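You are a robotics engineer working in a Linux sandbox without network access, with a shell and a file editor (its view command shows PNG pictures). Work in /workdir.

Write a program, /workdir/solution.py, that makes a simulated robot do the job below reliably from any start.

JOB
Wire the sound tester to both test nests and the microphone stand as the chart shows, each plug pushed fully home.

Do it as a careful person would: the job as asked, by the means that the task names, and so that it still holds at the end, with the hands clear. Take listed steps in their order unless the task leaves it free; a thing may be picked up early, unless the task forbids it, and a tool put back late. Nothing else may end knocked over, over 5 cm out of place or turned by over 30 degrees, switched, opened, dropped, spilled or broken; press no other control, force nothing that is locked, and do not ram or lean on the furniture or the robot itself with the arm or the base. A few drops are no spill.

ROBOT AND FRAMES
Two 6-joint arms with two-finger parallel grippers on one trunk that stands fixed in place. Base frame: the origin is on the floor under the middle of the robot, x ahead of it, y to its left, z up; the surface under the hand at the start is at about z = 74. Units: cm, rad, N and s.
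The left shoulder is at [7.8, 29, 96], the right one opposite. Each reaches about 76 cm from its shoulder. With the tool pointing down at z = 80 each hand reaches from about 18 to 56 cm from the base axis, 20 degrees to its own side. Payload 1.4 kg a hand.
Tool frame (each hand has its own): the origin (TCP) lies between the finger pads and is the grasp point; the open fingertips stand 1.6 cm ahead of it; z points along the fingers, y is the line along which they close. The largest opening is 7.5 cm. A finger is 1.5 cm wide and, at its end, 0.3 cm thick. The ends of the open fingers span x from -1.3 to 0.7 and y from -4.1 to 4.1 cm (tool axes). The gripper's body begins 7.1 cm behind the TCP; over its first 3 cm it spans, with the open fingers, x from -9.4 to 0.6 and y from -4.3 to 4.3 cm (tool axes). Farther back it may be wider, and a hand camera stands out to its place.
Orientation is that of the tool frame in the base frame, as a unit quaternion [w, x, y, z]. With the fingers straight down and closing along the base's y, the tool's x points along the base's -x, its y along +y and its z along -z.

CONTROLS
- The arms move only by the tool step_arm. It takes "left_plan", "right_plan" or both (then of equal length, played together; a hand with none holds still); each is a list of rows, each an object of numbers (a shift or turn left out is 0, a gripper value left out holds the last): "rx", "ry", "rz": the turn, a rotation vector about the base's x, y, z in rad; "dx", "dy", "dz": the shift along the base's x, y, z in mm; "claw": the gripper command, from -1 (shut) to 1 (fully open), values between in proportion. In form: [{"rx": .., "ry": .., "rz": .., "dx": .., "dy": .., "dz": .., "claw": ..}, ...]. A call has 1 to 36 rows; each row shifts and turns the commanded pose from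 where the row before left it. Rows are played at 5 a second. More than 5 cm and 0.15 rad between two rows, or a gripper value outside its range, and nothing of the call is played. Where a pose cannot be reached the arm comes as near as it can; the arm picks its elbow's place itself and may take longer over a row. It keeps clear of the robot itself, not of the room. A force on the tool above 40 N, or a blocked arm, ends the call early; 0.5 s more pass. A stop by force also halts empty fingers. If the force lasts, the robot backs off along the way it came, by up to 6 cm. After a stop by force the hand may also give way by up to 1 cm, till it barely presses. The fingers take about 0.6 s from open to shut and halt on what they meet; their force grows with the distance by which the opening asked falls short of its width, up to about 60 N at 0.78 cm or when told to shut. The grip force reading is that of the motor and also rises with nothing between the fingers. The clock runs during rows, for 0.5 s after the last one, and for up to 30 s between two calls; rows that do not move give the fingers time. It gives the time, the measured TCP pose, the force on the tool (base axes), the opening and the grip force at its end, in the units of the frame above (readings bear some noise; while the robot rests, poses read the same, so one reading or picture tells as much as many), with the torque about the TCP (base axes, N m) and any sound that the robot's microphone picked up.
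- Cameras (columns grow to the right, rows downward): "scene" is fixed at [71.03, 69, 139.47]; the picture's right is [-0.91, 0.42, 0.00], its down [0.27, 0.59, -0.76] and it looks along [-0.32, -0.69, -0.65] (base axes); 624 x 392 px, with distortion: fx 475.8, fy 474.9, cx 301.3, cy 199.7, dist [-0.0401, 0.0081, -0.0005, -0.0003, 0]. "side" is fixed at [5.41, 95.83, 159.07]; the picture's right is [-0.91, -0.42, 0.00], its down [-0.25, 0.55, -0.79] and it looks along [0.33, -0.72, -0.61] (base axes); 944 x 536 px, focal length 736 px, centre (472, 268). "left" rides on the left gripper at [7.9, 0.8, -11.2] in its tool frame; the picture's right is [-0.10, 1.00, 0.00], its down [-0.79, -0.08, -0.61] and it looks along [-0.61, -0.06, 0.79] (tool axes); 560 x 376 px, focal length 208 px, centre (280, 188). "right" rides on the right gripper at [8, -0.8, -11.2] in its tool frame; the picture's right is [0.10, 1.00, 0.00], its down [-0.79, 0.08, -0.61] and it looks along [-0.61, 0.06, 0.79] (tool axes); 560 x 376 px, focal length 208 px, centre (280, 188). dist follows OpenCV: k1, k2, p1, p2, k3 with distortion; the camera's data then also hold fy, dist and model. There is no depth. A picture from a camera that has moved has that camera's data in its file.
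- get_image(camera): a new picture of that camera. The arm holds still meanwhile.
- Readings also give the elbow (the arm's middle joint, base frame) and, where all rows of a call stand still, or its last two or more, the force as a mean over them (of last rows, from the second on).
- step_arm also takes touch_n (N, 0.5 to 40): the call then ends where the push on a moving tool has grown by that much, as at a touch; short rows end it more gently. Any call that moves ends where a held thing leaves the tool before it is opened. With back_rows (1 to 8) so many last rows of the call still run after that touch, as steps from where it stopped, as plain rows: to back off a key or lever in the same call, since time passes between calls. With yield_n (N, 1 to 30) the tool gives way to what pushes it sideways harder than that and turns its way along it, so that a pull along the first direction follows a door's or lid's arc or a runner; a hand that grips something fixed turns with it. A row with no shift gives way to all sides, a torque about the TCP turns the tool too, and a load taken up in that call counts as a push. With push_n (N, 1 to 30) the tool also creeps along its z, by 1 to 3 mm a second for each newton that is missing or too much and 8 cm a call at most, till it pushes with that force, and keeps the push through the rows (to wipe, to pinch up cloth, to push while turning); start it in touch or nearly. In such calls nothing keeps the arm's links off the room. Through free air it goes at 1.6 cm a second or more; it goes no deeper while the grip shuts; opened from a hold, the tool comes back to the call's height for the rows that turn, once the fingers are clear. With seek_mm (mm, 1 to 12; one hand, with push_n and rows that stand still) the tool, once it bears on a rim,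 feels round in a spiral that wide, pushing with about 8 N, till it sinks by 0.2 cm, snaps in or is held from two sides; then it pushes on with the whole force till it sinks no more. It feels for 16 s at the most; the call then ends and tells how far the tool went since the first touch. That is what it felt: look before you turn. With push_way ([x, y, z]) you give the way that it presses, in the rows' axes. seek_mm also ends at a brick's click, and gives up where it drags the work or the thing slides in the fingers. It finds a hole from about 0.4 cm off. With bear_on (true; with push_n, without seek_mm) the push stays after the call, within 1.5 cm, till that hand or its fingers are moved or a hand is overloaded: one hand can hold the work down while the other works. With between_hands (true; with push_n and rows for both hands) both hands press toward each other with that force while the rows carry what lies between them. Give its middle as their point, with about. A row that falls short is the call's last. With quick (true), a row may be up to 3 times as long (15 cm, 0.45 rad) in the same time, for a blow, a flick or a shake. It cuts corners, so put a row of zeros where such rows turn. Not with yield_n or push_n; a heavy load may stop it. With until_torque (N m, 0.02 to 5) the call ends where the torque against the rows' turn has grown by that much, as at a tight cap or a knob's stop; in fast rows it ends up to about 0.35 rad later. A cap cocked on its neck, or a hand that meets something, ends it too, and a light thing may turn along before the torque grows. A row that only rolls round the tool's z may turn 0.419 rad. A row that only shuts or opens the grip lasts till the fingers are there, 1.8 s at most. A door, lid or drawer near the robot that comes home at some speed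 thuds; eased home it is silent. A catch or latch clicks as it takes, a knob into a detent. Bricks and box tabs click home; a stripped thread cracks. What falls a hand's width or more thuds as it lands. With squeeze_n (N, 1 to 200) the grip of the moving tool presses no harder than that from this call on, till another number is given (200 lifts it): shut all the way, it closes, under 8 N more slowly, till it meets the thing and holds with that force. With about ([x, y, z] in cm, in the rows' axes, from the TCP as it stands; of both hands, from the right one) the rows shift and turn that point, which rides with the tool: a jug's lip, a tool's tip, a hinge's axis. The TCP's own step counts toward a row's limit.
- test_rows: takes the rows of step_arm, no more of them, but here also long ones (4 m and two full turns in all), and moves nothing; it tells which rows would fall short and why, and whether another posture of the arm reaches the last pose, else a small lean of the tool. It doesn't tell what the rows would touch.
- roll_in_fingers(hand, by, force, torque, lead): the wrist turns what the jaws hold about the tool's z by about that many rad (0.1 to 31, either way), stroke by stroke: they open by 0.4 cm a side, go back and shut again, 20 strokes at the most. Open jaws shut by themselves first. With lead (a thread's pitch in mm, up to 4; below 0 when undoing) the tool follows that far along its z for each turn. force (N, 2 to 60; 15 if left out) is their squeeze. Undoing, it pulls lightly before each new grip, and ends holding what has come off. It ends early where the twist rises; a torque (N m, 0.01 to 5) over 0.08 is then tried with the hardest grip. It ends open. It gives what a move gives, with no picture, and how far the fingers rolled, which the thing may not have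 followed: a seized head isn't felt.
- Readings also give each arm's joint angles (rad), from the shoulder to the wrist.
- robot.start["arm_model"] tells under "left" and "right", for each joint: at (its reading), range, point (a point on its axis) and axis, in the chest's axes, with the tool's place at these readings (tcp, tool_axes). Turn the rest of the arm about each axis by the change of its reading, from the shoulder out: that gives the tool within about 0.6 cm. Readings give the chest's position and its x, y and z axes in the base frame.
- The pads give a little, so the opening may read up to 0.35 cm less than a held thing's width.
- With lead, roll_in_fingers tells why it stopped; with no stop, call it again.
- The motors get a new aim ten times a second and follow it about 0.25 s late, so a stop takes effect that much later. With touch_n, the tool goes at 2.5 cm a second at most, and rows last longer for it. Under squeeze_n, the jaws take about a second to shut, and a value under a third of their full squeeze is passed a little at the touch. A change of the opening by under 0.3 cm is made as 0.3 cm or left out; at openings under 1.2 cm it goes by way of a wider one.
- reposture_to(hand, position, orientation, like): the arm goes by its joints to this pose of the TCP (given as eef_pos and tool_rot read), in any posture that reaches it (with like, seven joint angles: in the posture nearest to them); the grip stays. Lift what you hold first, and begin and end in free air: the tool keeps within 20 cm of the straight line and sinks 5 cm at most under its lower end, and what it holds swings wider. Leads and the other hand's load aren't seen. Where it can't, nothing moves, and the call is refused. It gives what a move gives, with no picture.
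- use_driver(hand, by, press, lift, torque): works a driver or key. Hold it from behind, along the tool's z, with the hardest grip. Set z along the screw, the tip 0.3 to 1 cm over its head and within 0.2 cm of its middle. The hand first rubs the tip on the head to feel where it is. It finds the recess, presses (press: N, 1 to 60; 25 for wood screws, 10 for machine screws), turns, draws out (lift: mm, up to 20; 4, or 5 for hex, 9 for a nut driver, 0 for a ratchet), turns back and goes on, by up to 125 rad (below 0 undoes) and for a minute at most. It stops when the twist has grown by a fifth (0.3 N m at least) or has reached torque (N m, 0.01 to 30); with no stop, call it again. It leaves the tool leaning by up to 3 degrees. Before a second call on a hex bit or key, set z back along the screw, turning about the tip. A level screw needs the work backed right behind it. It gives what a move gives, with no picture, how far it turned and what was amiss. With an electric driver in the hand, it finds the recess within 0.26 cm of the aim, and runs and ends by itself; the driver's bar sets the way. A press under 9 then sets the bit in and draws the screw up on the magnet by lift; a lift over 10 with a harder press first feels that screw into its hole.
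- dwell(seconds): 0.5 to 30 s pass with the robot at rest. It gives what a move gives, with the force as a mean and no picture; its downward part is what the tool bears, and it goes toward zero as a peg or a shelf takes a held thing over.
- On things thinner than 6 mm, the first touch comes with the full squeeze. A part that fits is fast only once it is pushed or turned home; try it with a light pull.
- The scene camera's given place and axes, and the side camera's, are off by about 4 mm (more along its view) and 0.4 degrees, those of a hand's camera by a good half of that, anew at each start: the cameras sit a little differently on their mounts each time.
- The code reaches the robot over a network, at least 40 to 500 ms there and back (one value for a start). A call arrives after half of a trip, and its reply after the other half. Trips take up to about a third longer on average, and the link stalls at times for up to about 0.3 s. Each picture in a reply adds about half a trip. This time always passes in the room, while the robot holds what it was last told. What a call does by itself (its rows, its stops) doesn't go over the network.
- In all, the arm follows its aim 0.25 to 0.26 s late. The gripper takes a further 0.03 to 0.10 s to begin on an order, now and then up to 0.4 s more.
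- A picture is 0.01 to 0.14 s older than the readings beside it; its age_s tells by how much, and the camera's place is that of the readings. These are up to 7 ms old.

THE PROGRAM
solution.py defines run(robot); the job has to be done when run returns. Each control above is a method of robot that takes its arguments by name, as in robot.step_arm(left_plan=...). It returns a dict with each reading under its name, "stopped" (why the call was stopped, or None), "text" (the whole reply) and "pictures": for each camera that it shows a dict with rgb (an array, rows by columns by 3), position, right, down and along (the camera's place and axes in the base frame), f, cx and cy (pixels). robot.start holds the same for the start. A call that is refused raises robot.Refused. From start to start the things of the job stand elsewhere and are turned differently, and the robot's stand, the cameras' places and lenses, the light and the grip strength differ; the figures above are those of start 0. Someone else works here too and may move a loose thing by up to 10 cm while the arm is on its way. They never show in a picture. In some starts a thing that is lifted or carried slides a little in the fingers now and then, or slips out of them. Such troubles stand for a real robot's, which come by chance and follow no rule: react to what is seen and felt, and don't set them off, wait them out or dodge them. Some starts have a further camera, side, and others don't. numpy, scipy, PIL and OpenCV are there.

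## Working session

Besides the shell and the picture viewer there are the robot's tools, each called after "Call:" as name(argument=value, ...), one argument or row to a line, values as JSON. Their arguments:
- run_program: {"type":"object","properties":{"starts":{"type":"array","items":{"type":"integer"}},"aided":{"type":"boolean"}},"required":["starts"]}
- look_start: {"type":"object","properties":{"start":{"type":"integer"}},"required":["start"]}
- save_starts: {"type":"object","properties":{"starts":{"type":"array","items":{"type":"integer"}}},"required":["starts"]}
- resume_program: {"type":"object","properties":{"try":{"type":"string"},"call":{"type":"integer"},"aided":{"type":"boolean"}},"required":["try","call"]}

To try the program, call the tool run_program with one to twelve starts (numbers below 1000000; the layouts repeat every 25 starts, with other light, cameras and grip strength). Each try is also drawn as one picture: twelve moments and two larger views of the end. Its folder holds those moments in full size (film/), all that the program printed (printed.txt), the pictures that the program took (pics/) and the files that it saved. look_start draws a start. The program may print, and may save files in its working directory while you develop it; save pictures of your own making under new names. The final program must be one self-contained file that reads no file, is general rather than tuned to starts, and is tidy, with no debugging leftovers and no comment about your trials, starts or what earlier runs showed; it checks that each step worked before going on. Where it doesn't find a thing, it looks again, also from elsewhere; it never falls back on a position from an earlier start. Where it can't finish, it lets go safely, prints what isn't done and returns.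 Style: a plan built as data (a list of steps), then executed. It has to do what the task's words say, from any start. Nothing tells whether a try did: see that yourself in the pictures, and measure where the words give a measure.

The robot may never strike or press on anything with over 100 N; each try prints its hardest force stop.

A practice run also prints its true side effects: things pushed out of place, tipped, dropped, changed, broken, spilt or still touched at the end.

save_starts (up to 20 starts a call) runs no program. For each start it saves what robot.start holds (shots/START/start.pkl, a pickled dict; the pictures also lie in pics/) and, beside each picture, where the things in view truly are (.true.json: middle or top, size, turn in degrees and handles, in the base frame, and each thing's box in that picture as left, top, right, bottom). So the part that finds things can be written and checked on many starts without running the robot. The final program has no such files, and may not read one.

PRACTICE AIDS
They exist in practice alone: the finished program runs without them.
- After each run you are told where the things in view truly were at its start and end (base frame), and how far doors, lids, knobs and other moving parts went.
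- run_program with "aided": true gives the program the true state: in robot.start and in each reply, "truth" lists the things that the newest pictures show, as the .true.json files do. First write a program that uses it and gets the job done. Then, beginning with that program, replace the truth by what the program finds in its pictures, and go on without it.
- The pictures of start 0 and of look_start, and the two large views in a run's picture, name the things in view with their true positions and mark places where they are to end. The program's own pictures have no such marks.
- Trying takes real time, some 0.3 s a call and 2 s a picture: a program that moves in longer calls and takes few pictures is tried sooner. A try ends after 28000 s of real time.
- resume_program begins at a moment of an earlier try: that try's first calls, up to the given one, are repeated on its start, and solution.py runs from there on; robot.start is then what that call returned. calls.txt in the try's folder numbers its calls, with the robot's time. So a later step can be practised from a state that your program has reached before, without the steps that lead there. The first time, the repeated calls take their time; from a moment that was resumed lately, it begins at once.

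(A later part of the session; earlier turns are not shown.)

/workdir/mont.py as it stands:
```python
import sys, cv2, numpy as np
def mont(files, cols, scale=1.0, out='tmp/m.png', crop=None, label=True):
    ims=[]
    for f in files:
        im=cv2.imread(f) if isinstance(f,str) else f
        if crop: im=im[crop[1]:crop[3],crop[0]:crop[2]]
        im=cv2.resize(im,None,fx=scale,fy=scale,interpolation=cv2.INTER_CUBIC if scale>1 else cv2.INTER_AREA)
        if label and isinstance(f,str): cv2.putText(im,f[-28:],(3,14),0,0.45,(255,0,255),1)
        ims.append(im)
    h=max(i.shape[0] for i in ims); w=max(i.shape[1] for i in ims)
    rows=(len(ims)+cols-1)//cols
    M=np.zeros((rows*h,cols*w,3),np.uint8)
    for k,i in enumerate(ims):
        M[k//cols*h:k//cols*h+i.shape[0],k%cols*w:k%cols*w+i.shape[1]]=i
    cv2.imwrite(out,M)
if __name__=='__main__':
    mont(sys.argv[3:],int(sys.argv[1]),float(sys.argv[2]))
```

```bash
cd /workdir && cat src/35_plugs.py src/37_leads.py
```

```text
# ---------------------------------------------------------------- plugs

PLUG_RADIUS = {"red": 0.6, "white": 0.6, "yellow": 0.7}
PIN_LENGTH = {"red": 1.0, "white": 1.4, "yellow": 3.0}
PIN_RADIUS = {"red": 0.27, "white": 0.18, "yellow": 0.32}
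BODY_LENGTH, RELIEF_LENGTH, CABLE_LENGTH = 3.0, 1.0, 34.0


@dataclass
class Plug:
    colour: str
    nose: np.ndarray  # middle of the body's front face
    way: np.ndarray  # in which the pin points
    score: float = 0.0

    def at(self, along):
        return self.nose + np.multiply.outer(along, self.way)

    @property
    def middle(self):
        return self.at(-BODY_LENGTH / 2)

    @property
    def body(self):
        return self.at(np.linspace(0, -BODY_LENGTH, 7))

    @property
    def tip(self):
        return self.at(PIN_LENGTH[self.colour])

    @property
    def aside(self):
        return unit(np.cross(UP, self.way))

    @property
    def dip(self):
        """The angle by which the pin points down."""
        return -np.arcsin(self.way[2])

    def moved(self, p, R):
        return Plug(self.colour, p + R @ self.nose, R @ self.way, self.score)


def paint_map(view, colour):
    """For each pixel, how like the bench or a lead of this colour it is, from 0 to 1."""
    if colour not in view.maps:
        rgb = cv2.GaussianBlur(view.rgb, (0, 0), 0.6)
        red, blue = np.moveaxis(tint(rgb)[..., :2], -1, 0)
        if colour == "bench":
            like = np.minimum((-red - 0.015) / 0.03, (0.09 - blue) / 0.03)
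        elif colour == "red":
            like = np.minimum((red + 0.02) / 0.26, (blue + 0.36) / 0.1)
        elif colour == "yellow":
            like = np.minimum((-blue - 0.06) / 0.16, (0.24 - red) / 0.08)
        else:
            size = int(np.clip(4.0 * view.K[0, 0] / view.p[2], 21, 61)) | 1
            level = np.log(np.minimum(rgb[..., 0], 1.15 * rgb[..., 2]) + 20)
            ground = cv2.morphologyEx(level, cv2.MORPH_OPEN, np.ones((size, size)))
            top = cv2.dilate(level, np.ones((size // 4, size // 4)))
            like = np.minimum((level - ground) / np.maximum(top - ground, 0.45) * 1.6 - 0.35,
                              (0.17 - np.hypot(red, blue)) / 0.07)
        view.maps[colour] = np.float32(np.clip(like, 0, 1))
    return view.maps[colour]


def lead_map(view, colour):
    """Evidence for a lead of this colour, from -0.5 to 0.5; none where the gripper or another lead is in the way."""
    if ("lead", colour) not in view.maps:
        others = np.max([paint_map(view, other) for other in ("red", "yellow") if other != colour], 0)
        hidden = np.maximum(1 - view.free, cv2.dilate(others, np.ones((2, 2))) * (1 - paint_map(view, colour)))
        view.maps["lead", colour] = paint_map(view, colour) * (1 - hidden) + 0.5 * hidden - 0.5
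    return view.maps["lead", colour]


def plug_likeness(view, colour, noses, ways):
    """How well a plug at each of these poses matches the picture: about 1 for a plug in clear view."""
    radius, pin = PLUG_RADIUS[colour], PIN_LENGTH[colour]
    sideways = unit(np.cross(ways, noses - view.p))

    def share(alongs, offsets):
        s, t = (m.ravel()[:, None, None] for m in np.meshgrid(alongs, offsets))
        return 0.5 + sample(lead_map(view, colour), view.project(noses + s * ways + t * sideways)).mean(0)

    body = np.linspace(-2.75, -0.25, 6)
    filled = np.minimum(np.minimum(share(body, [0.25 - radius]), share(body, [radius - 0.25])), share(body, [0]))
    ends = share([-2.75, -0.25], [0.25 - radius, radius - 0.25])
    flanks = share(body, [-radius - 0.25, radius + 0.25])
    shoulders = share([0.45, -3.7], [-0.6, 0.6])
    behind = share([-3.5, -3.8], [-0.2, 0, 0.2]) + share([-4.4, -4.8], [0])
    ahead = share([0.5, 0.8], [-0.22, 0, 0.22]) + share([pin + 0.4, pin + 0.8], [0])
    return filled * (0.3 + 0.5 * ends - 0.35 * flanks - 0.35 * shoulders + 0.125 * (behind - ahead))


def plug_outline(plug, eye):
    """Points on a plug's outline as seen from eye, their tangents, and the directions out of the plug."""
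    radius, ray = PLUG_RADIUS[plug.colour], unit(plug.middle - eye)
    side = unit(np.cross(plug.way, ray))
    back = np.cross(plug.way, side) * np.sign(plug.way @ ray)
    outline = []
    for sign in (-1, 1):
        outline += [(plug.at(s) + sign * radius * side, plug.way, sign * side) for s in np.linspace(-2.7, -0.3, 9)]
        for along, out in ((0, 1), (-BODY_LENGTH, -1)):
            for share in (0.62, 0.72, 0.82):
                rim = sign * share * side + out * np.sqrt(1 - share ** 2) * back
                outline.append((plug.at(along) + radius * rim, np.cross(plug.way, rim), out * plug.way))
    return (np.array(m) for m in zip(*outline))


def fit_plug(views, plug, reaches):
    """Move the plug till its outline lies on the pictures' edges. With one view, its height and dip stay."""
    colour = cv2.cvtColor(np.float32([[PAINT[plug.colour], PAINT["bench"]]]) / 255, cv2.COLOR_RGB2Lab)[0]
    doubt = np.array([0.3, 0.3, 0.3, 0.15, 0.25] if len(views) > 1 else [0.3, 0.3, 0.001, 0.15, 0.001])

    def change(x):
        R = turn(x[3] * UP) @ turn(x[4] * plug.aside)
        return plug.middle + x[:3] - R @ plug.middle, R

    def edges(view, reach):
        p, R = change(x)
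        points, tangents, outward = plug_outline(plug, (view.p - p) @ R)
        pixels, normals = across(view, p + points @ R.T, tangents @ R.T)
        normals *= np.sign(((view.project(p + (points + 0.1 * outward) @ R.T) - pixels) * normals).sum(1))[:, None]
        offset, weights = find_edges(view, pixels, normals, reach, np.tile(unit(colour[1] - colour[0]), (len(points), 1)), 0.5)
        return points, pixels + offset[:, None] * normals, normals, weights

    def place(x):
        p, R = change(x)
        return np.concatenate([view.project(p + points @ R.T) for view, points in zip(views, outlines)])

    x = np.zeros(5)
    for reach in reaches:
        outlines, *found = zip(*(edges(view, reach) for view in views))
        pixels, normals, weights = map(np.concatenate, found)
        x, _, error = fit_edges(place, x, np.zeros(5), np.diag(doubt ** -2.0), pixels, normals, weights, 0.35 * reach + 0.3)
    return plug.moved(*change(x)), np.mean((np.abs(error) < 1.2) & (weights > 0))


def sighting(view, plug):
    """The plug in a new view, at its known height and dip; None if it is no longer about where it was."""
    def at_height(seen):
        return view.p + (seen.middle - view.p) * (plug.middle - view.p)[2] / (seen.middle - view.p)[2]

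    seen = min(find_plugs(view, [plug.colour]), key=lambda seen: np.linalg.norm(at_height(seen) - plug.middle), default=None)
    if seen is None or np.linalg.norm(at_height(seen) - plug.middle) > 2.0 or seen.way @ plug.way < 0.6:
        return None
    way = turn(plug.dip * seen.aside) @ seen.way
    return fit_plug([view], Plug(plug.colour, at_height(seen) + way * BODY_LENGTH / 2, way, seen.score), (3, 2, 2))[0]


def in_depth(views, sightings):
    """A plug's pose in space from its sightings in two views."""
    rays = unit(np.array([plug.middle - view.p for view, plug in zip(views, sightings)]))
    lengths = np.linalg.lstsq(rays.T * [1, -1], views[1].p - views[0].p, rcond=None)[0]
    middle, way = views[0].p + lengths[0] * rays[0], unit(sightings[0].way + sightings[1].way)
    return fit_plug(views, replace(sightings[0], nose=middle + way * BODY_LENGTH / 2, way=way), (4, 3, 2, 2))[0]


def line_gap(a, b):
    """Least distance between two sets of points."""
    return np.linalg.norm(a[:, None] - b[None], axis=2).min()


def find_plugs(view, colours=tuple(PLUG_RADIUS)):
    """The plugs that lie on the bench."""
    return [plug for colour in colours for plug in plugs_of_colour(view, colour)]


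def plugs_of_colour(view, colour):
    radius = PLUG_RADIUS[colour]
    thickness = cv2.distanceTransform(np.uint8(paint_map(view, colour) * view.free > 0.5), cv2.DIST_L2, 5)
    rows, columns = np.nonzero((thickness > 1.5) & (thickness >= cv2.dilate(thickness, np.ones((3, 3)))))
    if len(rows) == 0:
        return []
    rays = view.rays(np.c_[columns, rows])
    distance = cast(view.p - UP * radius, rays)[0]
    seeds, width = view.p + rays * distance[:, None], thickness[rows, columns] * distance / view.K[0, 0]
    ring = seeds[:, None] + 1.8 * np.array([heading(angle) for angle in np.arange(16) * np.pi / 8])
    keep = ((width > 0.33) & (width < 2.0) & (rays[:, 2] < -0.3) & (np.abs(seeds[:, :2] - [-12, 0]) < [28, 60]).all(1)
            & (np.abs(seeds[:, 2] - radius) < 0.2) & (ground_height(seeds) == 0)
            & (sample(paint_map(view, "bench") + 0.5 * (1 - view.free), view.project(ring)).mean(1) > 0.3))
    seeds = seeds[keep][np.unique(np.round(seeds[keep] / 0.4), axis=0, return_index=True)[1]]
    ways = np.repeat([heading(angle) for angle in np.arange(36) * np.pi / 18], 7, axis=0)
    leads = ways * np.tile(np.linspace(0.6, 2.4, 7), 36)[:, None]
    guesses = []
    for seed in seeds:
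        scores = plug_likeness(view, colour, seed + leads, ways)
        guesses.append(Plug(colour, seed + leads[scores.argmax()], ways[scores.argmax()], scores.max()))
    plugs = []
    for guess in sorted(guesses, key=lambda plug: -plug.score):
        if guess.score > 0.35 and all(line_gap(guess.body, plug.body) > 0.8 for plug in plugs):
            plug, edges = fit_plug([view], guess, (3, 2, 2))
            plug.score = plug_likeness(view, colour, plug.nose[None], plug.way[None])[0] * min(edges + 0.1, 1)
            if plug.score > 0.35 and all(line_gap(plug.body, other.body) > 0.8 for other in plugs):
                plugs.append(plug)
    return plugs


def nose_corners(view, mount, held, shifts):
    """For each shift of a held plug along its axis, how clearly the picture has the corners of its nose there."""
    def colour(along, aside):
        return sample(view.lab, view.project(held.at(shifts + along) + [0, aside, 0], *mount))

    radius, front, corner = PLUG_RADIUS[held.colour], 0, 0
    for side, reach in itertools.product((-1, 1), (0.08, 0.16, 0.24)):
        inner, outer = (colour(-reach, side * aside) - colour(reach, side * aside) for aside in (radius - 0.17, radius + 0.2))
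        front, corner = front + inner / 6, corner + (inner - outer) / 6
    return np.minimum(np.linalg.norm(front, axis=1), (corner * unit(front)).sum(1))


# ---------------------------------------------------------------- leads

CHART = [("tester MIC", "stand MIC"), ("tester POWER 2", "nest 2 POWER"), ("tester POWER 1", "nest 1 POWER"),
         ("tester AUDIO 2", "nest 2 AUDIO"), ("tester AUDIO 1", "nest 1 AUDIO")]
SURE = 0.62  # score of a plug that is surely one


class Lead:
    """The lead that is to join two sockets."""

    def __init__(self, sockets):
        self.sockets, self.colour = sockets, SOCKETS[sockets[0]][2]
        self.place = np.mean([socket_place(name) for name in sockets], 0)
        self.loose = [None, None]  # its unplugged ends, as last seen
        self.seated = []
        self.stuck = set()  # the sockets in which an end stands without having snapped in
        self.tried = []  # the ways in which its ends have been taken up

    def strain(self, plug):
        """How far this end would be from a seated one, as a share of the cable's length."""
        length = BODY_LENGTH + RELIEF_LENGTH
        return max([np.linalg.norm(socket_place(name) + UP * length - plug.at(-length)) for name in self.seated],
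                   default=0) / CABLE_LENGTH

    def sides(self, socket, y):
        """From how far aside to bring an end to the socket, if the lead lies at this y: three tries."""
        gap = (socket_place(self.seated[0])[1] if self.seated else y) - socket_place(socket)[1]
        away = np.clip(23 - abs(gap), 0, 9) if self.seated else 9
        return np.copysign(1, gap) * np.array([0, 9, -away])

    def surprise(self, plugs):
        """How unlikely it is that these are its loose ends now; None stands for an end that isn't seen."""
        def rarity(*gaps):
            return np.log1p(sum(np.sum(np.square(gap)) for gap in gaps))

        def relation(a, b):
            axes = np.array([a.way, a.aside])
            return np.r_[axes @ (b.middle - a.middle), 3 * axes @ b.way]

        doubt = moved = 0
        for old, new in zip(self.loose, plugs):
            if new is None:
                doubt += 8
            else:
                doubt += 10 * max(0.75 - new.score, 0) + 10 * (self.strain(new) > 1.1)
                moved += (rarity(new.middle - old.middle, 2 * (new.way - old.way)) if old
                          else rarity((new.middle - self.place)[1] / 15))
        if len(plugs) == 2 and all(plugs):
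            if all(self.loose):
                moved = min(moved, 2.5 + rarity(relation(*plugs) - relation(*self.loose)))
            else:  # a lead is laid out with its ends side by side
                moved += rarity(np.abs(relation(*plugs)) - [0, 5, 3, 0])
        return doubt + moved


def share_out(leads, plugs):
    """The likeliest sharing of plugs among the loose ends of leads of their colour."""
    def shares(lead):
        picks = set(itertools.permutations([*range(len(plugs)), -1, -1], len(lead.loose)))
        return [(lead.surprise([(plugs + [None])[i] for i in pick]), pick) for pick in sorted(picks)]

    def cost(choice):
        taken = [i for _, pick in choice for i in pick if i >= 0]
        return sum(surprise for surprise, _ in choice) if len(set(taken)) == len(taken) else np.inf

    return [[(plugs + [None])[i] for i in pick] for _, pick in min(itertools.product(*map(shares, leads)), key=cost)]


def distinct(plugs):
    """The best of each set of sightings of one plug."""
    kept = []
    for plug in sorted(plugs, key=lambda plug: -plug.score):
        if all(line_gap(plug.body, other.body) > 0.9 for other in kept):
            kept.append(plug)
    return kept


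def clutter(views, points):
    """For points on the bench: 1 where a lead lies, 0 where it is bare, and a half where no view shows it."""
    least = np.full(np.shape(points)[:-1], 2.0)
    for view in views:
        leads = np.max([paint_map(view, colour) for colour in PLUG_RADIUS], 0)
        least = np.where(view.sees(points), np.minimum(least, sample(leads, view.project(points))), least)
    return np.where(least > 1, 0.5, least)


def beside(plug, alongs, asides):
    """A grid of points around a lying plug."""
    along, aside = (m.reshape(-1, 1) for m in np.meshgrid(alongs, asides))
    return plug.nose + along * plug.way + aside * plug.aside


def crowding(views, plug):
    """How much lies where the fingers have to go."""
    asides = np.outer([-1, 1], PLUG_RADIUS[plug.colour] + np.array([0.5, 0.75, 1.0]))
    return clutter(views, beside(plug, np.linspace(-2.8, -0.2, 9), asides)).mean()
```

```bash
cd /workdir && cat src/40_arm.py src/50_motion.py src/55_grips.py; cat exp/dbg.py
```

```text
# ---------------------------------------------------------------- the arms

JOINTS = [0, 1, 3, 4, 5, 6]
FINGER = np.array([(0.56, 0, 1.6), (-0.5, 0, 1.6), (0.56, 0.3, 1.6), (-0.5, 0.3, 1.6), (0.56, 2.4, -5.2), (0.6, 0, -7.1),
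                   (0.6, 2.5, -7.1), (-8.2, 0, -7.1), (-8.2, 2.5, -7.1), (-2.4, 0.5, -0.5), (-4.1, 1.0, -2.5)])
FINGER_LINES = np.array([((0.55, 2.39, -5.16), (0.56, 0.735, -1.23)), ((0.56, 0.735, -1.23), (0.56, 0.25, 1.49)),
                         ((-0.85, -0.02, 1.25), (-4.12, 0.165, -2.5))])
PALM = np.array(list(itertools.product(np.linspace(-9.4, 0.6, 4), (-4.3, 0, 4.3), (-7.1, -9.0, -11.0, -13.0))))
WRIST = np.array([-4.4, 0, -16.65])


def gripper_parts(opening):
    """Corners of the two fingers and of the palm, in the tool's frame."""
    return [(FINGER + [0, opening / 2, 0]) * [1, side, 1] for side in (-1, 1)] + [PALM]


class Arm:
    """One arm's kinematics: as its motors read them, and as they truly are in the station's frame."""

    def __init__(self, name, start):
        model, chest = start["arm_model"][name], np.array(start["chest position"])
        axes = np.array(start["chest axes"])
        self.name, self.side = name, 1 if name == "left" else -1
        self.zero, self.limits = np.array(model["at"])[JOINTS], np.array(model["range"])[JOINTS]
        self.pivots = chest + np.array(model["point"])[JOINTS] @ axes
        self.axes = unit(np.array(model["axis"])[JOINTS] @ axes)
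        self.tool = chest + model["tcp"] @ axes, Rotation.from_matrix((model["tool_axes"] @ axes).T).as_matrix()
        self.take_reading(start)
        camera, (p, R, _) = View(start["pictures"][name]), self.as_read(self.q)
        self.mount = self.given_mount = R.T @ (camera.p - p), R.T @ camera.R
        self.mount_quality = 0.3
        self.errors = np.zeros(10)  # of the six joints, then the base's place and heading in the station's frame
        self.doubt = np.diag([0.04] * 6 + [1.0, 1.0, 0.7, 0.01]) ** 2
        self.seen_at = self.q
        self.command = p, R
        self.sag = np.zeros(6)  # what the joints need on top of their aim to carry the arm
        self.held = None  # the plug in the fingers, in the tool's frame

    def take_reading(self, reply):
        w, *xyz = reply[self.name + "_tool_rot"]
        self.q = self.solve(np.array(reply[self.name + "_eef_pos"]), Rotation.from_quat([*xyz, w]).as_matrix(),
                            np.array(reply[self.name + "_joint angles"])[JOINTS], self.as_read)[0]
        self.opening = reply[self.name + "_opening"]

    def holds(self):
        return self.held is not None and self.opening > 2 * PLUG_RADIUS[self.held.colour] - 0.4

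    def check_hold(self):
        if not self.holds():
            raise Setback("there is no plug between the fingers")

    def as_read(self, q):
        """The tool's place, axes and Jacobian in the base frame."""
        R, shift, pivots, axes = np.eye(3), np.zeros(3), [], []
        for pivot, axis, angle in zip(self.pivots, self.axes, q - self.zero):
            pivots.append(R @ pivot + shift)
            axes.append(R @ axis)
            R = R @ turn(axis * angle)
            shift = pivots[-1] - R @ pivot
        p = R @ self.tool[0] + shift
        return p, R @ self.tool[1], np.c_[np.cross(axes, p - pivots), axes].T

    def truly(self, q):
        """The tool's place, axes and Jacobian in the station's frame."""
        p, R, J = self.as_read(q + self.errors[:6])
        base = turn(UP * self.errors[9])
        return base @ p + self.errors[6:9], base @ R, np.r_[base @ J[:3], base @ J[3:]]

    @property
    def pose(self):
        return self.truly(self.q)[:2]

    def solve(self, p, R, q, model=None):
        """The joint angles that come nearest to a pose, and by how much they miss it."""
        scale, (low, high), best = np.repeat([1.0, 20.0], 3), self.limits.T, (q, np.inf)
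        for _ in range(40):
            now_p, now_R, J = (model or self.truly)(q)
            miss, J = np.r_[p - now_p, turn_between(now_R, R)] * scale, J * scale[:, None]
            size = np.linalg.norm(miss)
            gain, best = best[1] - size, (q, size) if size < best[1] else best
            if size < 0.003 or abs(gain) < 0.001 * size:
                break
            J[:, np.where(J.T @ miss < 0, q <= low, q >= high)] = 0
            step = np.linalg.solve(J.T @ J + (0.3 + 20 * size) * np.eye(6), J.T @ miss)
            q = np.clip(q + step / max(1, np.abs(step).max() / 0.4), low, high)
        return best

    def from_base(self, point):
        return turn(UP * self.errors[9]) @ point + self.errors[6:9]

    def from_shoulder(self, point):
        return (point - self.from_base(self.pivots[0]))[:2]

    def bearing(self, point):
        return np.arctan2(*self.from_shoulder(point)[::-1])

    def reaches(self, pose, margin=0.05):
        """Whether a pose lies within the joints' ranges, and not too far across in front of the trunk."""
        q, miss = self.solve(*pose, self.zero)
        across = -self.side * wrap(self.bearing(pose[0] + pose[1] @ WRIST) - self.errors[9])
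        return miss < 0.05 and np.abs(q[:, None] - self.limits).min() > margin and across < 1.05 - margin

    def bulk(self, p, R, opening):
        """Points on the gripper, and on the wrist's motor, which stands out in the arm's plane."""
        wrist = p + R @ WRIST
        aside = heading(self.bearing(wrist) + np.pi / 2)
        axis = unit(np.cross(R[:, 2], aside))
        motor = [wrist + s * axis + 3 * turn(axis * k * np.pi / 4) @ aside for s in (4, 7, 10) for k in range(8)]
        return np.r_[p + np.concatenate(gripper_parts(opening)) @ R.T, motor]

    def fit_mount(self, picture):
        """Find how the camera sits on the hand from the outline of the empty fingers; the best fit is kept."""
        view, shares = View(picture), np.linspace(0.15, 0.85, 10)[:, None, None]
        start, run = FINGER_LINES[:, 0] + [0, self.opening / 2, 0], FINGER_LINES[:, 1] - FINGER_LINES[:, 0]
        points, tangents = (np.concatenate([m * [1, side, 1] for side in (1, -1)]).reshape(-1, 3)
                            for m in (start + shares * run, unit(run) + 0 * shares))

        def mount(x):
            return self.given_mount[0] + x[:3], turn(x[3:]) @ self.given_mount[1]

        x = np.zeros(6)
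        for reach in (12, 8, 5, 3, 2):
            view.p, view.R = mount(x)
            pixels, normals = across(view, points, tangents)
            offset, weights = find_edges(view, pixels, normals, reach)
            x, _, error = fit_edges(lambda x: view.project(points, *mount(x)), x, np.zeros(6),
                                    np.diag(np.repeat([0.25, 0.003], 3) ** -2.0), pixels + offset[:, None] * normals,
                                    normals, weights, 0.35 * reach + 0.3)
        quality = np.mean((np.abs(error) < 0.5) * weights)
        if quality > self.mount_quality:
            self.mount, self.mount_quality = mount(x), quality

    def place_camera(self, view):
        p, R, _ = self.truly(self.q)
        view.p, view.R = p + R @ self.mount[0], R @ self.mount[1]

    def own_view(self, picture):
        """The hand's picture, placed in the station's frame, with the gripper masked out."""
        view = View(picture)
        R = view.R @ self.given_mount[1].T
        self.q = self.solve(view.p - R @ self.given_mount[0], R, self.q, self.as_read)[0]
        for part in gripper_parts(self.opening):
            hull = cv2.convexHull(view.project(part, *self.mount).astype(np.int32))
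            cv2.fillConvexPoly(view.free, hull, 0)
        view.free = cv2.erode(view.free, np.ones((5, 5)))
        self.place_camera(view)
        return view

    def locate(self, view, loaded=False):
        """Place the view by the station in it, and learn the arm's errors from that unless the arm is bent by a load."""
        drift = 0.002 ** 2 + 0.012 ** 2 * np.linalg.norm(self.q - self.seen_at) + 0.015 ** 2 * loaded
        doubt = self.doubt + np.diag([drift] * 6 + [0] * 4)
        p, _, J = self.truly(self.q)
        H = np.c_[J, np.eye(6)[:, :3], np.r_[np.cross(UP, p - self.errors[6:9]), UP]]
        before = H @ doubt @ H.T
        fits = []
        for reaches, by_colour in (((3, 2, 2), False), ((8, 5, 3, 2, 2), False), ((8, 5, 3, 2, 2), True)):
            self.place_camera(view)
            fits.append(register(view, p, before, reaches, by_colour) + (view.p, view.R))
            if len(fits) > 1 and max(fit[0] for fit in fits) > 0.7:
                break
        quality, change, after, view.p, view.R = max(fits, key=lambda fit: fit[0])
        if quality < 0.58:
            self.place_camera(view)
        elif not loaded:
            gain = doubt @ H.T @ np.linalg.inv(before)
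            self.errors = self.errors + gain @ change
            self.doubt, self.seen_at = doubt - gain @ (before - after) @ gain.T, self.q
        return quality

    def pose_in(self, view):
        """The tool's pose as the view's place gives it."""
        R = view.R @ self.mount[1].T
        return view.p - R @ self.mount[0], R


# ---------------------------------------------------------------- motion

OPEN = 2.4  # cm between the fingers on their way to a plug
STIFFNESS = np.array([80.0, 80, 80, 10, 10, 10]) * 100  # N cm per rad
PLAY = np.array([8.0, 15, 14, 15, 11, 11]) / 1000  # rad by which friction keeps a joint behind its command


def claw(opening):
    return float(np.clip(opening / 3.75 - 1, -1, 1))


def glide(arm, start, end, speed):
    """Poses from start to end, one for each row, easing in and out. Wide turns go the way that the joints can."""
    shift, spin = end[0] - start[0], turn_between(start[1], end[1])
    first, last = (arm.solve(*pose, arm.zero)[0] for pose in (start, end))
    wide = np.linalg.norm(spin) > 1.2
    angle = max(np.linalg.norm(spin), wide * np.abs(last - first).max())
    count = int(np.ceil(1.3 * max(np.linalg.norm(shift) / speed, angle / min(0.05 * speed, 0.13), 0.1)))
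    shares = [t - 0.3 * np.sin(2 * np.pi * t) / (2 * np.pi) for t in np.arange(1, count + 1) / count]
    return [(start[0] + s * shift, arm.truly(first + s * (last - first))[1] if wide else turn(s * spin) @ start[1])
            for s in shares]


class Rig:
    """Moves the arms in the station's frame, making up for their softness and friction."""

    def __init__(self, robot):
        self.robot = robot
        self.arms = [Arm(name, robot.start) for name in HANDS]
        self.snapped = False

    def take(self, reply):
        self.snapped |= "heard: snap" in reply["text"]
        for arm in self.arms:
            arm.take_reading(reply)

    def send(self, arm, rows, **options):
        for first in range(0, len(rows), 36):
            reply = self.robot.step_arm(**{arm.name + "_plan": rows[first:first + 36]}, **options)
            self.take(reply)
            if reply["stopped"]:
                arm.command = arm.as_read(arm.q)[:2]
                raise Stopped(reply["stopped"])

    def grip(self, arm, opening, squeeze=200):
        self.send(arm, [{"claw": claw(opening)}] + [{"dx": 0.0}] * 3, squeeze_n=squeeze)

    def take_hold(self, arm, held):
        self.grip(arm, 0)
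        log('    shut %.2f' % arm.opening)  #D
        arm.held = held
        arm.check_hold()

    def let_go(self, arm):
        arm.held = None
        self.grip(arm, OPEN)

    def play(self, arm, angles, opening=None):
        """Command these joint angles, one set a row, then let the arm settle."""
        rows = []
        for q in angles:
            p, R, _ = arm.as_read(np.clip(q, *arm.limits.T))
            shift, spin = p - arm.command[0], turn_between(arm.command[1], R)
            count = int(max(np.linalg.norm(shift) / 4.9, np.linalg.norm(spin) / 0.148)) + 1
            rows += [dict(zip(("dx", "dy", "dz", "rx", "ry", "rz"), (np.r_[10 * shift, spin] / count).tolist()))] * count
            arm.command = p, R
        if opening is not None:
            rows[0] = dict(rows[0], claw=claw(opening))
        self.send(arm, rows + [{"dx": 0.0}] * 2)

    def lead(self, arm, poses):
        """Commands that take the arm through the poses, the last aim, and which way each joint ends up going."""
        q, anchor, way, angles = arm.q, arm.q, np.zeros(6), []
        for p, R in poses:
            q = arm.solve(p, R, q)[0]
            moved = np.abs(q - anchor) > 0.002
            way, anchor = np.where(moved, np.sign(q - anchor), way), np.where(moved, q, anchor)
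            angles.append(q + arm.sag + way * PLAY)
        return angles, q, way

    def move(self, arm, *waypoints, speed=3.5, opening=None, within=None, free=True):
        """Go through the waypoints; with within, correct the last till it is met to so many cm."""
        for _ in range(5):
            stops = (arm.pose,) + waypoints
            poses = [pose for start, end in zip(stops, stops[1:]) for pose in glide(arm, start, end, speed)]
            angles, aim, way = self.lead(arm, poses)
            self.play(arm, angles, opening)
            if free:
                arm.sag = np.clip(arm.sag + 0.7 * (aim - arm.q) * np.abs(way), -0.08, 0.08)
            miss = np.linalg.norm(arm.pose[0] - waypoints[-1][0])
            if within is None or miss < within:
                break
            waypoints, opening = waypoints[-1:], None
        return miss

    def press(self, arm, poses, forces, point=np.zeros(3), way=-UP):
        """Go through the poses, one a row, pushing this way at a point of the tool with these forces."""
        angles = self.lead(arm, poses)[0]
        _, R, J = arm.truly(arm.q)
        give = J.T @ np.r_[way, np.cross(R @ point, way)] / STIFFNESS
        self.play(arm, [q + force * give for q, force in zip(angles, forces)])

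    def settle(self, arm):
        """Make the arm's command the pose at which it stands."""
        p, R, _ = arm.as_read(arm.q)
        x, y, z, w = Rotation.from_matrix(R).as_quat().tolist()
        self.take(self.robot.reposture_to(hand=arm.name, position=p.tolist(), orientation=[w, x, y, z]))
        arm.command = p, R

    def picture(self, camera):
        reply = self.robot.get_image(camera=camera)
        self.snapped |= "heard: snap" in reply["text"]
        return reply["pictures"][camera]

    def look(self, arm, loaded=False):
        view = arm.own_view(self.picture(arm.name))
        view.quality = arm.locate(view, loaded)
        return view


# ---------------------------------------------------------------- grips


@dataclass(frozen=True)
class Grip:
    """A way to take a lying plug from above."""
    pitch: float
    pin_ahead: bool = False

    def pose(self, plug):
        """The tool's pose with the fingers on both sides of the plug, their tips level with its underside."""
        x, y, _ = plug.way if self.pin_ahead else -plug.way
        R = tool_axes(np.arctan2(y, x), self.pitch)
        p = plug.middle - 1.1 * R[:, 2]
        p[2] = plug.middle[2] - PLUG_RADIUS[plug.colour] - (FINGER[:2] @ R[2]).min() + 0.1
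        return p, R

    def fits(self, arm, plug, seated, margin=0.05):
        """Whether the arm can take a plug so, clear of its trunk, the station and the plugs in the seated sockets."""
        p, R = self.pose(plug)
        bulk = arm.bulk(p, R, OPEN)
        ground = ground_height(bulk, 0.6 + 5 * margin, seated)
        return ((self.pitch <= 0 or p[0] > -16) and (bulk[:, 2] > ground + 0.5)[ground > plug.middle[2]].all()
                and arm.reaches((p, R), margin) and arm.reaches((p + 6 * UP, R), 0.01))


GRIPS = [Grip(pitch, pin_ahead) for pin_ahead in (False, True) for pitch in (0.0, -0.3, 0.3, 0.6, 0.9)]


def in_fingers(plug, p, R):
    """A plug in the frame of the tool that has closed on it at this pose."""
    plug = plug.moved(-R.T @ p, R.T)
    way = unit(plug.way * [1, 0, 1])
    return replace(plug, nose=plug.middle * [1, 0, 1] + way * BODY_LENGTH / 2, way=way)


def free_spots(views, lead, plug):
    """Poses on the bench to which a plug can be taken, the best first: clear, and with the cable straight behind."""
    anchor = socket_place(lead.seated[0]) if lead.seated else plug.at(-14)
    spots, costs = [], []
    for x, y, yaw in itertools.product(np.arange(-26, -13, 1.5), np.arange(-38, 31, 2.0), np.arange(-6, 7) / 4):
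        spot = Plug(plug.colour, np.array([x, y, PLUG_RADIUS[plug.colour]]), -heading(yaw), plug.score)
        distance = np.linalg.norm(spot.nose - plug.nose)
        if 3 < distance < 32 and lead.strain(spot) < 0.92:
            bend = wrap(np.arctan2(*(anchor - spot.middle)[1::-1]) - yaw)
            spots.append(spot)
            costs.append(0.1 * distance + 0.05 * abs(y - lead.place[1]) + 0.2 * abs(x + 21) + 0.5 * abs(yaw)
                         + 2 * max(abs(bend) - 0.15, 0) + 0.5 * np.linalg.norm(spot.way - plug.way)
                         + 15 * max(lead.strain(spot) - 0.62, 0))
    areas = np.array([beside(spot, np.arange(-4, 2, 0.4), np.arange(-2.4, 2.5, 0.4)) for spot in spots])
    return [spots[i] for i in np.argsort(costs + 40 * clutter(views, areas).mean(1))]


@dataclass
class Fetch:
    """A way to take up an end of a lead."""
    end: int
    arm: Arm
    grip: Grip
    place: np.ndarray
    onward: bool  # to the socket; else it is laid down elsewhere, for another grip or the other arm


import pickle, time
np.set_printoptions(precision=2,suppress=True,linewidth=220)
LOG=open('out.txt','w')
def log(*a): print(*a,file=LOG,flush=True)
SPY=None
def things(r):
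    t=r.get('truth',[]); return t['things'] if isinstance(t,dict) else t
class Spy:
    def __init__(s,robot):
        s.r=robot; s.start=robot.start; s.Refused=robot.Refused; s.n=0; s.truth=things(robot.start); s.time=0; s.last=robot.start; s.keep=[]; s.calls=[]
        sp=[x for x in s.truth if 'speaker' in x['name']]
        s.o=np.array([sp[0]['centre'][0]-10.8,sp[0]['centre'][1]-22 if sp[0]['centre'][1]>5 else sp[0]['centre'][1]+22,74.]) if sp else None
    def __getattr__(s,k):
        def f(**kw):
            r=getattr(s.r,k)(**kw); s.n+=1
            if r.get('stopped'): log('STOP',s.n,r['stopped'][:110])
            s.calls.append((s.n,k,kw,{a:b for a,b in r.items() if a not in ('pictures','truth','text')}))
            if s.n%20==0: pickle.dump(s.calls,open('calls.pkl','wb'))
            for l in r['text'].split('\n'):
                if 'stops so far' in l: continue
                if not l.startswith(('left','right','chest','time')) and k!='get_image': log('     TEXT',s.n,l[:200])
                elif 'heard' in l: log('     TEXT',s.n,k,l[:200])
            if k=='get_image': s.truth=things(r); s.pic=s.n
            else: s.last=r; s.time=r['time']
            return r
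        return f
def spy(robot):
    global SPY
    SPY=Spy(robot); look=Rig.look
    def spied(self,arm,loaded=False):
        v=SPY.view=look(self,arm,loaded); SPY.keep.append(dict(n=SPY.n,arm=arm.name,p=v.p,R=v.R,q=v.quality,opening=arm.opening,mount=arm.mount,pose=arm.pose,truth=SPY.truth,o=SPY.o,errors=arm.errors,joints=arm.q))
        if len(SPY.keep)%10==0: pickle.dump(SPY.keep,open('keep.pkl','wb'))
        return v
    Rig.look=spied
    return SPY
def true_near(colour,point):
    T=[dict(x,c=np.array(x['centre'])-SPY.o) for x in SPY.truth if x['name']==colour+' plug'] if SPY.o is not None else []
    return min(T,key=lambda x:np.linalg.norm(x['c']-point),default=None)
def centre(p): return p.at((PIN_LENGTH[p.colour]-4)/2)
def check_plug(p):
    yaw=np.degrees(np.arctan2(-p.way[1],-p.way[0])); t=true_near(p.colour,centre(p))
    s='#%d %s(%.1f,%.1f,%d)%.2f'%(SPY.pic,p.colour[0],*p.nose[:2],yaw,p.score)
    if t: s+=' err %s %d tilt %d'%(centre(p)-t['c'],(yaw-t['yaw']-90+90)%180-90,t['tilt'])+' est %.1f'%(90-np.degrees(p.dip))
    return s
def check_leads(job):
    return '#%d '%SPY.pic+' | '.join(l.colour[0]+' '+' '.join('-' if p is None else '(%.0f,%.0f,%d)%.1f'%(*p.nose[:2],np.degrees(np.arctan2(-p.way[1],-p.way[0])),p.score) for p in l.loose) for l in job.leads if l.loose)
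def check_held(ins,view):
    p,R=ins.arm.pose_in(view); est=ins.held.moved(p,R); t=true_near(est.colour,centre(est))
    s='#%d sh %.2f e%.0f op %.2f rd %s F %s rot %s'%(SPY.pic,ins.shift,ins.corners[-1].max(),ins.arm.opening,ins.offset(),(ins.axes@SPY.last[ins.arm.name+'_force']).round(),(ins.axes@np.degrees(turn_between(ins.R,R))).round(1))
    if t: s+=' | true-est %s tilt %d'%(ins.axes@(t['c']-centre(est)),t['tilt'])
    return s
def in_hand(job,arm,held,name,edge=None,gap=0):
    v=SPY.view; p,R=arm.pose_in(v); t=true_near(held.colour,centre(held.moved(p,R))); true=held
    if t:
        flat=unit(np.cross(UP,R[:,1])); flat*=np.sign(flat@R[:,0]); a=np.radians(t['tilt'])
        way=R.T@(np.sin(a)*flat-np.cos(a)*UP)
        if name=='after': way=held.way
        way=unit(way*[1,0,1]); c=R.T@(t['c']-p); c[1]=0
        true=Plug(held.colour,c-way*(PIN_LENGTH[held.colour]-4)/2,way)
    log('     %s #%d q%.2f %s beta %.1f (%.1f) mid %s (%s) op %.2f'%(name,SPY.pic,v.quality,held.colour[0],-np.degrees(true.dip),-np.degrees(held.dip),true.middle[::2],held.middle[::2],arm.opening),*(['edge',(R.T@(edge-p))[::2],'F',(R.T@SPY.last[arm.name+'_force']).round(),'gap %.2f'%gap] if edge is not None else []))
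def finish(job):
    pickle.dump(SPY.calls,open('calls.pkl','wb'))
    pickle.dump(SPY.keep,open('keep.pkl','wb')); job.picture('scene')
    log('END t=%.0f'%SPY.time,[(l.sockets,len(l.seated)) for l in job.leads if l.loose])
    if SPY.o is not None: log(*['%s%s t%d'%(x['name'][0],np.array(x['centre'])-SPY.o,x['tilt']) for x in SPY.truth if 'plug' in x['name']])
```

```bash
cd /workdir && ls runs | tail -5; ls runs/017* | head -30; cat att.py | head -50; cat v.py; python3 att.py 017 38 all
```

```text
017_start54
017_start55
017_start56
017_start58
017_start59
runs/017_start32:
calls.pkl
calls.txt
film
film.png
keep.pkl
out.txt
pics
printed.txt
solution.py

runs/017_start35:
calls.pkl
calls.txt
film
film.png
keep.pkl
out.txt
pics
printed.txt
solution.py

runs/017_start38:
calls.pkl
calls.txt
film
film.png
keep.pkl
out.txt
pics
"att.py run [starts|-] [all]: one line for each attempt that wasn't clean"
import glob,re,sys,math
for d in sorted(glob.glob('runs/*%s_start*'%sys.argv[1]),key=lambda d:int(d.split('start')[1])):
    st=d.split('start')[1]
    if len(sys.argv)>2 and sys.argv[2]!='-' and st not in sys.argv[2].split(','): continue
    clean=0
    for b in open(d+'/out.txt').read().split('== ')[1:]:
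        L=b.split('\n'); name=L[0].split(' t=')[0].replace('tester','T').replace('nest ','N').replace('AUDIO','A').replace('POWER','P').replace(' ','')
        s=''
        for x in L:
            m=re.match(r' +(roll|relocate) (\w)\w+ (\S+) (\w+) #(\d+) \w\((.*?)\)',x)
            if m:
                s+='%s%s%s%s #%s (%s)'%('REL '*(m.group(1)!='roll'),m.group(2),m.group(3).replace('0.0',''),'P'*(m.group(4)=='True'),m.group(5),m.group(6)); t=re.search(r'est (\d+)',x); s+=' t'+t.group(1) if t else ''
                if '->' in x:
                    v=[float(v) for v in re.findall(r'-?[\d.]+',x.split('->')[1])]; s+='>(%.0f,%.0f,%.0f)'%(v[0],v[1],math.degrees(math.atan2(-v[4],-v[3])))
            m=re.match(r' +above.*crowd (\S+)',x)
            if m and float(m.group(1))>.08: s+=' cr'+m.group(1)
            m=re.match(r' +contact \[(.*?)\]',x)
            if m: v=[float(v) for v in m.group(1).split()]; s+=' c%.1f'%v[2]+('/%.1f'%math.hypot(*v[:2]))*(math.hypot(*v[:2])>.45)
            m=re.match(r' +shut (\S+)',x)
            if m: s+=' o'+m.group(1)
            m=re.match(r' +pressed.*beta (\S+).*gap (\S+)',x)
            if m: s+=' b%.0fg%.1f'%(float(m.group(1)),float(m.group(2)))
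        T=re.findall(r'sh (\S+) e(\d+)(?:.*true-est \[(.*?)\] tilt (\d+))?',b)
        pk=b.count('peck'); ok='snapped True' in b; f=re.findall(r'snapped \w+ (\d+)',b)
        if len(T)>1: s+=' |sh%s e%s'%T[1][:2]+(' x%s t%s'%(T[1][2].split()[0],T[1][3]) if T[1][2] else '')+' pk%d'%pk+(' F'+f[0] if f else '')
        ev=[re.sub(r'stopped in row|the force on the tool passed its limit at|\(the readings.*|the plug |the fingers ','',x.strip())[:44] for x in L if 'SETBACK' in x or x.startswith('STOP') or ('TEXT' in x and 'snap' not in x and 'stopped' not in x)]
        if ok and pk<4 and not ev and len(sys.argv)<4 and int(f[0])<25: clean+=1; continue
        print(st,name,s,'OK' if ok else '',';'.join(ev[:3]).replace('SETBACK','!'))
    print(st,'clean',clean)
"view pictures: v.py cols scale [cx0,y0,x1,y1] run:start:n[,n..] ...   (picture at or before call n; suffix + for the first after)"
import sys,glob,os
from mont import *
def pics(d):
    F=sorted((int(os.path.basename(f).split('_')[0]),f) for f in glob.glob(d+'/pics/*.png')); F=[f for k,f in F if k]
    N=[int(l.split()[0]) for l in open(d+'/calls.txt') if 'get_image' in l]
    return list(zip(N,F))
if __name__=='__main__':
  fs=[]; a=sys.argv[3:]; crop=None
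  if a[0].startswith('c'): crop=tuple(map(int,a[0][1:].split(','))); a=a[1:]
  for x in a:
    run,st,ns=x.split(':'); P=pics(sorted(glob.glob('runs/*%s_start%s'%(run,st)))[-1])
    for n in ns.split(','):
        k,f=[p for p in P if p[0]>int(n[:-1])][0] if n[-1]=='+' else [p for p in P if p[0]<=int(n)][-1]
        im=cv2.imread(f)
        if crop: im=im[crop[1]:crop[3],crop[0]:crop[2]].copy()
        cv2.putText(im,'%s:%d %s'%(st,k,f.split('_')[-1][0]),(3,13),0,.45,(255,0,255),1); fs.append(im)
  mont(fs,int(sys.argv[1]),float(sys.argv[2]))
38 standMIC r #18 (-20.1,-38.5,-2) t85 c-0.1 o1.33 b24g-0.0 b24g-0.0 b26g0.0 b26g0.0 b26g0.0 b26g0.0  ! won't tilt in the fingers
38 standMIC r #84 (-25.3,-38.0,-3) t84 c-0.0 o1.33 b34g0.0 |sh0.20 e37 x0.22 t4 pk3 F18 OK 
38 TMIC r #162 (-18.5,-32.1,-16) t83 c-0.2 o1.33 b30g0.0 |sh0.10 e51 x0.06 t4 pk1 F18 OK 
38 N2P r #214 (-26.6,-22.8,-20) t89 c-0.1 o1.08 b30g0.0 |sh0.23 e52 x0.1 t3 pk1 F15 OK 
38 TP2 l #264 (-21.5,-16.1,8) t83 c0.1 o1.08 b29g0.1 |sh0.03 e60 x-0.06 t1 pk1 F9 OK 
38 N1P l #307 (-16.3,29.8,-10) t90 c-0.0 o1.12 b13g0.6 b13g0.6 b28g0.1 b29g0.1 b33g0.1 |sh0.00 e37 x-0.02 t3 pk2 F15 OK 
38 TP1 l #381 (-16.7,24.6,-8) t90 c-0.1 o1.12 b32g0.1 |sh0.15 e52 x0.02 t5 pk1 F15 OK 
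38 TA2 l #428 (-27.4,-4.2,18) t88 c0.2 o1.08 b17g0.6 b18g0.5 b18g0.5 b19g0.5 b19g0.6 b20g0.5  ! won't tilt in the fingers
38 TA2 l #492 (-21.0,-7.3,-17) t89 c-0.2 o1.08 b30g0.0 |sh0.00 e14 x0.11 t1 pk14  ! the pin doesn't find the hole
38 TA2 l #653 (-23.1,-2.8,60) t90 c-0.3 o1.08 b18g0.0 b18g0.0 b18g0.0 b19g0.0 b19g0.0 b19g0.0  ! won't tilt in the fingers
38 TA2 l #716 (-24.0,0.0,66) t90 c-0.2 o1.08 b23g0.0 |sh0.00 e20 x-0.03 t3 pk1 F12 OK 
38 N2A r0.3 #762 (-8.3,-7.4,38) t91 c0.5/0.9  ! can't get down to the plug
38 N2A REL r0.6 #782 (-8.3,-7.4,38) t92>(-17,-16,43) c-0.1 o1.12  
38 N2A r #801 (-15.8,-13.9,25) t95 c-0.1 o1.08 b29g-0.0 |sh0.00 e39 x-0.13 t0 pk1 F30  ! doesn't snap in
38 TA1 l #879 (-16.7,-18.8,-26) t90 c-0.1 o1.08 b32g0.0 |sh-0.10 e17 x0.07 t3 pk2 F15 OK 
38 N1A   
38 N2A   
38 unplugTA2  o1.08  TEXT 990 heard: pop
38 TA2   
38 N1A   
38 unplugTA1  o1.08  TEXT 1039 heard: pop
38 N1A l #1051 (-22.0,19.3,43) t89 c0.1 o1.12 b34g0.1 |sh0.00 e55 x-0.14 t1 pk1 F15 OK 
38 TA1 l #1100 (-17.2,6.5,-54) t91 c-0.2 o1.12 b20g0.3 b21g0.3 b22g0.1 b24g0.1 |sh0.10 e17 x-0.15 t3 pk1 F9 OK 
38 TA2 l0.3 #1172 (-10.9,16.8,16) t68 c-0.1  ! can't get down to the plug
38 TA2 REL l0.6 #1193 (-10.9,16.8,16) t68>(-22,8,29) c-0.1 o1.08  
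38 TA2 l #1214 (-17.8,10.6,19) t81 c-0.1 o1.08 b30g0.1 |sh0.00 e23 x0.06 t2 pk3 F12 OK 
38 N2A   
38 unplugTA2  o1.08  TEXT 1300 heard: pop
38 TA2 l #1312 (-22.2,18.6,-57) t87 c-0.1 o1.08 b29g0.0 |sh0.00 e23 x-0.09 t0 pk1 F9 OK 
38 N2A REL l #1354 (-18.6,8.8,-13) t79>(-17,-16,29) c-0.1 o1.08  
38 N2A r0.3 #1372 (-15.3,-14.9,35) t80 c-0.1 o1.08 b28g0.0 |sh0.18 e36 x-0.21 t0 pk1 F30  ! doesn't snap in
38 N2A r #1438 (-18.9,-17.7,2) t82 c-0.1 o1.08 b26g-0.0 |sh0.00 e39 x-0.12 t1 pk1 F30  ! doesn't snap in
38 N2A r #1499 (-18.2,-13.9,9) t82 c-0.1 o1.08 b32g0.0 |sh0.00 e42 x-0.09 t2 pk1 F30  ! doesn't snap in
38 N2A r #1558 (-16.2,-18.0,10) t82 c-0.1 o1.12 b32g-0.0 |sh0.00 e46 x0.06 t0 pk3 F30  ! doesn't snap in
38 N2A r #1635 (-19.3,-15.8,7) t83 c-0.1 o1.08 b24g-0.0 b24g-0.0 b24g-0.0 b24g-0.0 b25g-0.0 b25g-0.0  ! won't tilt in the fingers
38 N2A r-0.3 #1710 (-19.2,-17.9,1) t82 c-0.1 o1.08 b34g0.0 |sh0.25 e37 x0.19 t6 pk3 F30  ! doesn't snap in
38 N2A r-0.3 #1790 (-19.2,-14.2,0) t82 c-0.1 o1.12 b32g0.0 |sh0.20 e43 x0.1 t0 pk5 F30  ! doesn't snap in
38 N2A REL l #1899 (-18.6,-17.7,-1) t83>(-20,-14,14) c-0.1 o1.08  
38 clean 0
```

```bash
cd /workdir && awk '/roll right.*#801/,/SETBACK/' runs/017_start38/out.txt | cut -c1-200; awk '/roll right.*#1438/,/SETBACK/' runs/017_start38/out.txt | cut -c1-200
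```

```text
   roll right 0.0 False #801 w(-15.8,-13.9,25)0.89 err [ 0.03 -0.06  0.17] -9 tilt 94 est 95.3
    above #803 w(-15.9,-13.8,24)0.92 err [-0.06 -0.    0.17] -10 tilt 94 est 95.3 crowd 0.01
    contact [-0.05  0.07 -0.12] [2.3, 1.8, 6.9] rise 0.25 open 2.41
    shut 1.08
     before #814 q0.74 w beta -4.8 (-4.9) mid [0.06 0.83] ([-0.07  0.85]) op 1.08 edge [-1.7   3.86] F [ 3. -2. -1.] gap 0.00
     pressed #820 q0.76 w beta 28.6 (28.7) mid [0.1  0.69] ([-0.07  0.73]) op 1.15 edge [-2.09 -0.18] F [ 4. -1. -5.] gap -0.02
      F 0 q0.74 seen [-6.06  0.03  3.39] #824 sh 0.00 e16 op 1.08 rd [-6.06  0.03  3.39] F [1. 1. 1.] rot [0.1 1.4 0.5] | true-est [-0.08  0.02 -0.09] tilt 1
     after #824 q0.74 w beta 28.7 (28.7) mid [0.04 0.71] ([-0.07  0.73]) op 1.08
      F 0 q0.60 seen [-0.18 -0.2   1.81] #826 sh 0.00 e39 op 1.08 rd [-0.18 -0.2   1.81] F [-3. -1.  3.] rot [-0.1  0.2 -0.4] | true-est [-0.13 -0.02 -0.11] tilt 0
      F 0 q0.61 seen [ 0.2  -0.25  1.04] #828 sh 0.13 e44 op 1.08 rd [ 0.2  -0.25  1.04] F [-1.  1.  2.] rot [-0.2 -0.8 -0. ] | true-est [-0.05 -0.02 -0.04] tilt 1
      F 0 q0.63 seen [ 0.   -0.16  0.85] #830 sh 0.10 e42 op 1.08 rd [ 0.   -0.16  0.85] F [ 0. -0. -2.] rot [-0.1 -0.2 -0.4] | true-est [-0.07 -0.03 -0.05] tilt 0
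      F 0 q0.63 seen [-0.04  0.04  0.81] #832 sh 0.10 e39 op 1.08 rd [-0.04  0.04  0.81] F [-1.  1.  0.] rot [-0.1 -0.  -0.2] | true-est [-0.05 -0.01 -0.01] tilt 0
     peck -0.00 from [-0.01  0.15  0.41]
      F 6 q0.67 seen [ 0.01 -0.   -0.36] #835 sh 0.10 e39 op 1.08 rd [-0.12  0.11 -0.47] F [2. 0. 4.] rot [-0.3 -0.1 -0.4] | true-est [-0.   -0.01 -0.04] tilt 0
      push 9 [-0.15 -0.02 -0.99] [1. 1. 7.]
      push 9 [-0.2   0.01 -1.13] [-1. -1. 11.]
      push 12 [-0.32  0.09 -1.51] [-6. -0. 16.]
      push 12 [-0.31  0.04 -1.51] [-7. -0. 18.]
      push 15 [-0.31 -0.02 -1.57] [-5.  1. 15.]
      push 18 [-0.26 -0.02 -1.64] [-6.  1. 18.]
      push 21 [-0.18  0.   -1.72] [-7.  1. 18.]
      push 24 [-0.17 -0.04 -1.82] [-9.  2. 22.]
      push 27 [-0.17 -0.04 -1.99] [-12.  -0.  24.]
      push 30 [-0.29 -0.01 -2.41] [-12.   1.  25.]
     snapped False 30
      push -6 [ 0.53  0.08 -1.12] [-6.  0. -5.]
      push -9 [ 0.58  0.06 -1.  ] [ -6.  -0. -11.]
      push -12 [ 0.64  0.1  -0.93] [ -4.   1. -14.]
      push -15 [ 0.71  0.13 -0.74] [ -3.  -1. -17.]
      push -18 [ 8.97  0.23 15.83] [-1.  0. -0.]
   SETBACK the plug doesn't snap in
   roll right 0.0 False #1438 w(-18.9,-17.7,2)0.99 err [ 0.    0.04 -0.04] -50 tilt 82 est 82.4
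    above #1440 w(-18.7,-17.7,1)1.00 err [ 0.15 -0.   -0.04] -51 tilt 82 est 82.4 crowd 0.00
    contact [-0.2   0.06 -0.15] [1.0, 0.2, 8.9] rise 0.19 open 2.38
    shut 1.08
     before #1448 q0.74 w beta 7.0 (7.7) mid [0.06 0.81] ([-0.2  0.8]) op 1.08 edge [-1.69  3.88] F [ 5. -2. -1.] gap 0.00
     pressed #1455 q0.72 w beta 26.0 (26.7) mid [0.19 0.67] ([-0.2  0.7]) op 1.15 edge [-1.95  0.  ] F [ 4. -0. -7.] gap -0.01
      F 0 q0.71 seen [-6.04  0.13  3.68] #1459 sh 0.00 e16 op 1.08 rd [-6.04  0.13  3.68] F [1. 2. 3.] rot [0.1 0.7 0.5] | true-est [-0.16 -0.05 -0.28] tilt 2
     after #1459 q0.71 w beta 26.7 (26.7) mid [0.13 0.69] ([-0.2  0.7]) op 1.08
      F 0 q0.64 seen [-0.4   0.09  1.52] #1461 sh 0.00 e39 op 1.08 rd [-0.4   0.09  1.52] F [-3. -0.  2.] rot [0.  0.3 0.3] | true-est [-0.12 -0.01 -0.32] tilt 1
      F 0 q0.66 seen [-0.05 -0.04  0.52] #1463 sh 0.30 e43 op 1.08 rd [-0.05 -0.04  0.52] F [-3. -0.  2.] rot [-0.   0.3 -0.5] | true-est [-0.1  -0.02 -0.02] tilt 1
     peck -0.00 from [ 0.16 -0.3   0.4 ]
      F 6 q0.67 seen [ 0.11 -0.06 -0.35] #1466 sh 0.30 e43 op 1.08 rd [-0.03 -0.26 -0.5 ] F [4. 2. 4.] rot [ 0.4 -0.2  0.6] | true-est [-0.1   0.08 -0.05] tilt 1
      F10 q0.73 seen [ 0.13 -0.03 -0.88] #1468 sh 0.30 e43 op 1.08 rd [-0.16 -0.26 -1.11] F [3. 2. 4.] rot [0.3 0.2 0.2] | true-est [-0.05  0.01  0.08] tilt 2
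      push 9 [-0.08 -0.04 -1.23] [-3.  1. 13.]
      push 12 [-0.19 -0.32 -1.53] [-7.  1. 17.]
      push 15 [-0.19 -0.25 -1.65] [-7. -0. 17.]
      push 18 [-0.16 -0.23 -1.73] [-8.  0. 20.]
      push 21 [-0.1  -0.25 -1.8 ] [-9.  0. 22.]
      push 24 [-0.03 -0.26 -1.89] [-11.   0.  22.]
      push 27 [-0.01 -0.24 -2.15] [-14.   1.  23.]
      push 30 [-0.11 -0.23 -2.62] [-13.   1.  25.]
     snapped False 30
      push -6 [ 0.66 -0.22 -1.29] [-3. -1. -9.]
      push -9 [ 0.72 -0.24 -1.2 ] [ -3.   1. -11.]
      push -12 [ 0.83 -0.25 -0.94] [ -6.   0. -13.]
      push -15 [ 0.87 -0.16 -0.82] [ -3.   0. -16.]
      push -18 [ 8.36 -0.03 14.46] [-1.  1. -3.]
   SETBACK the plug doesn't snap in
```

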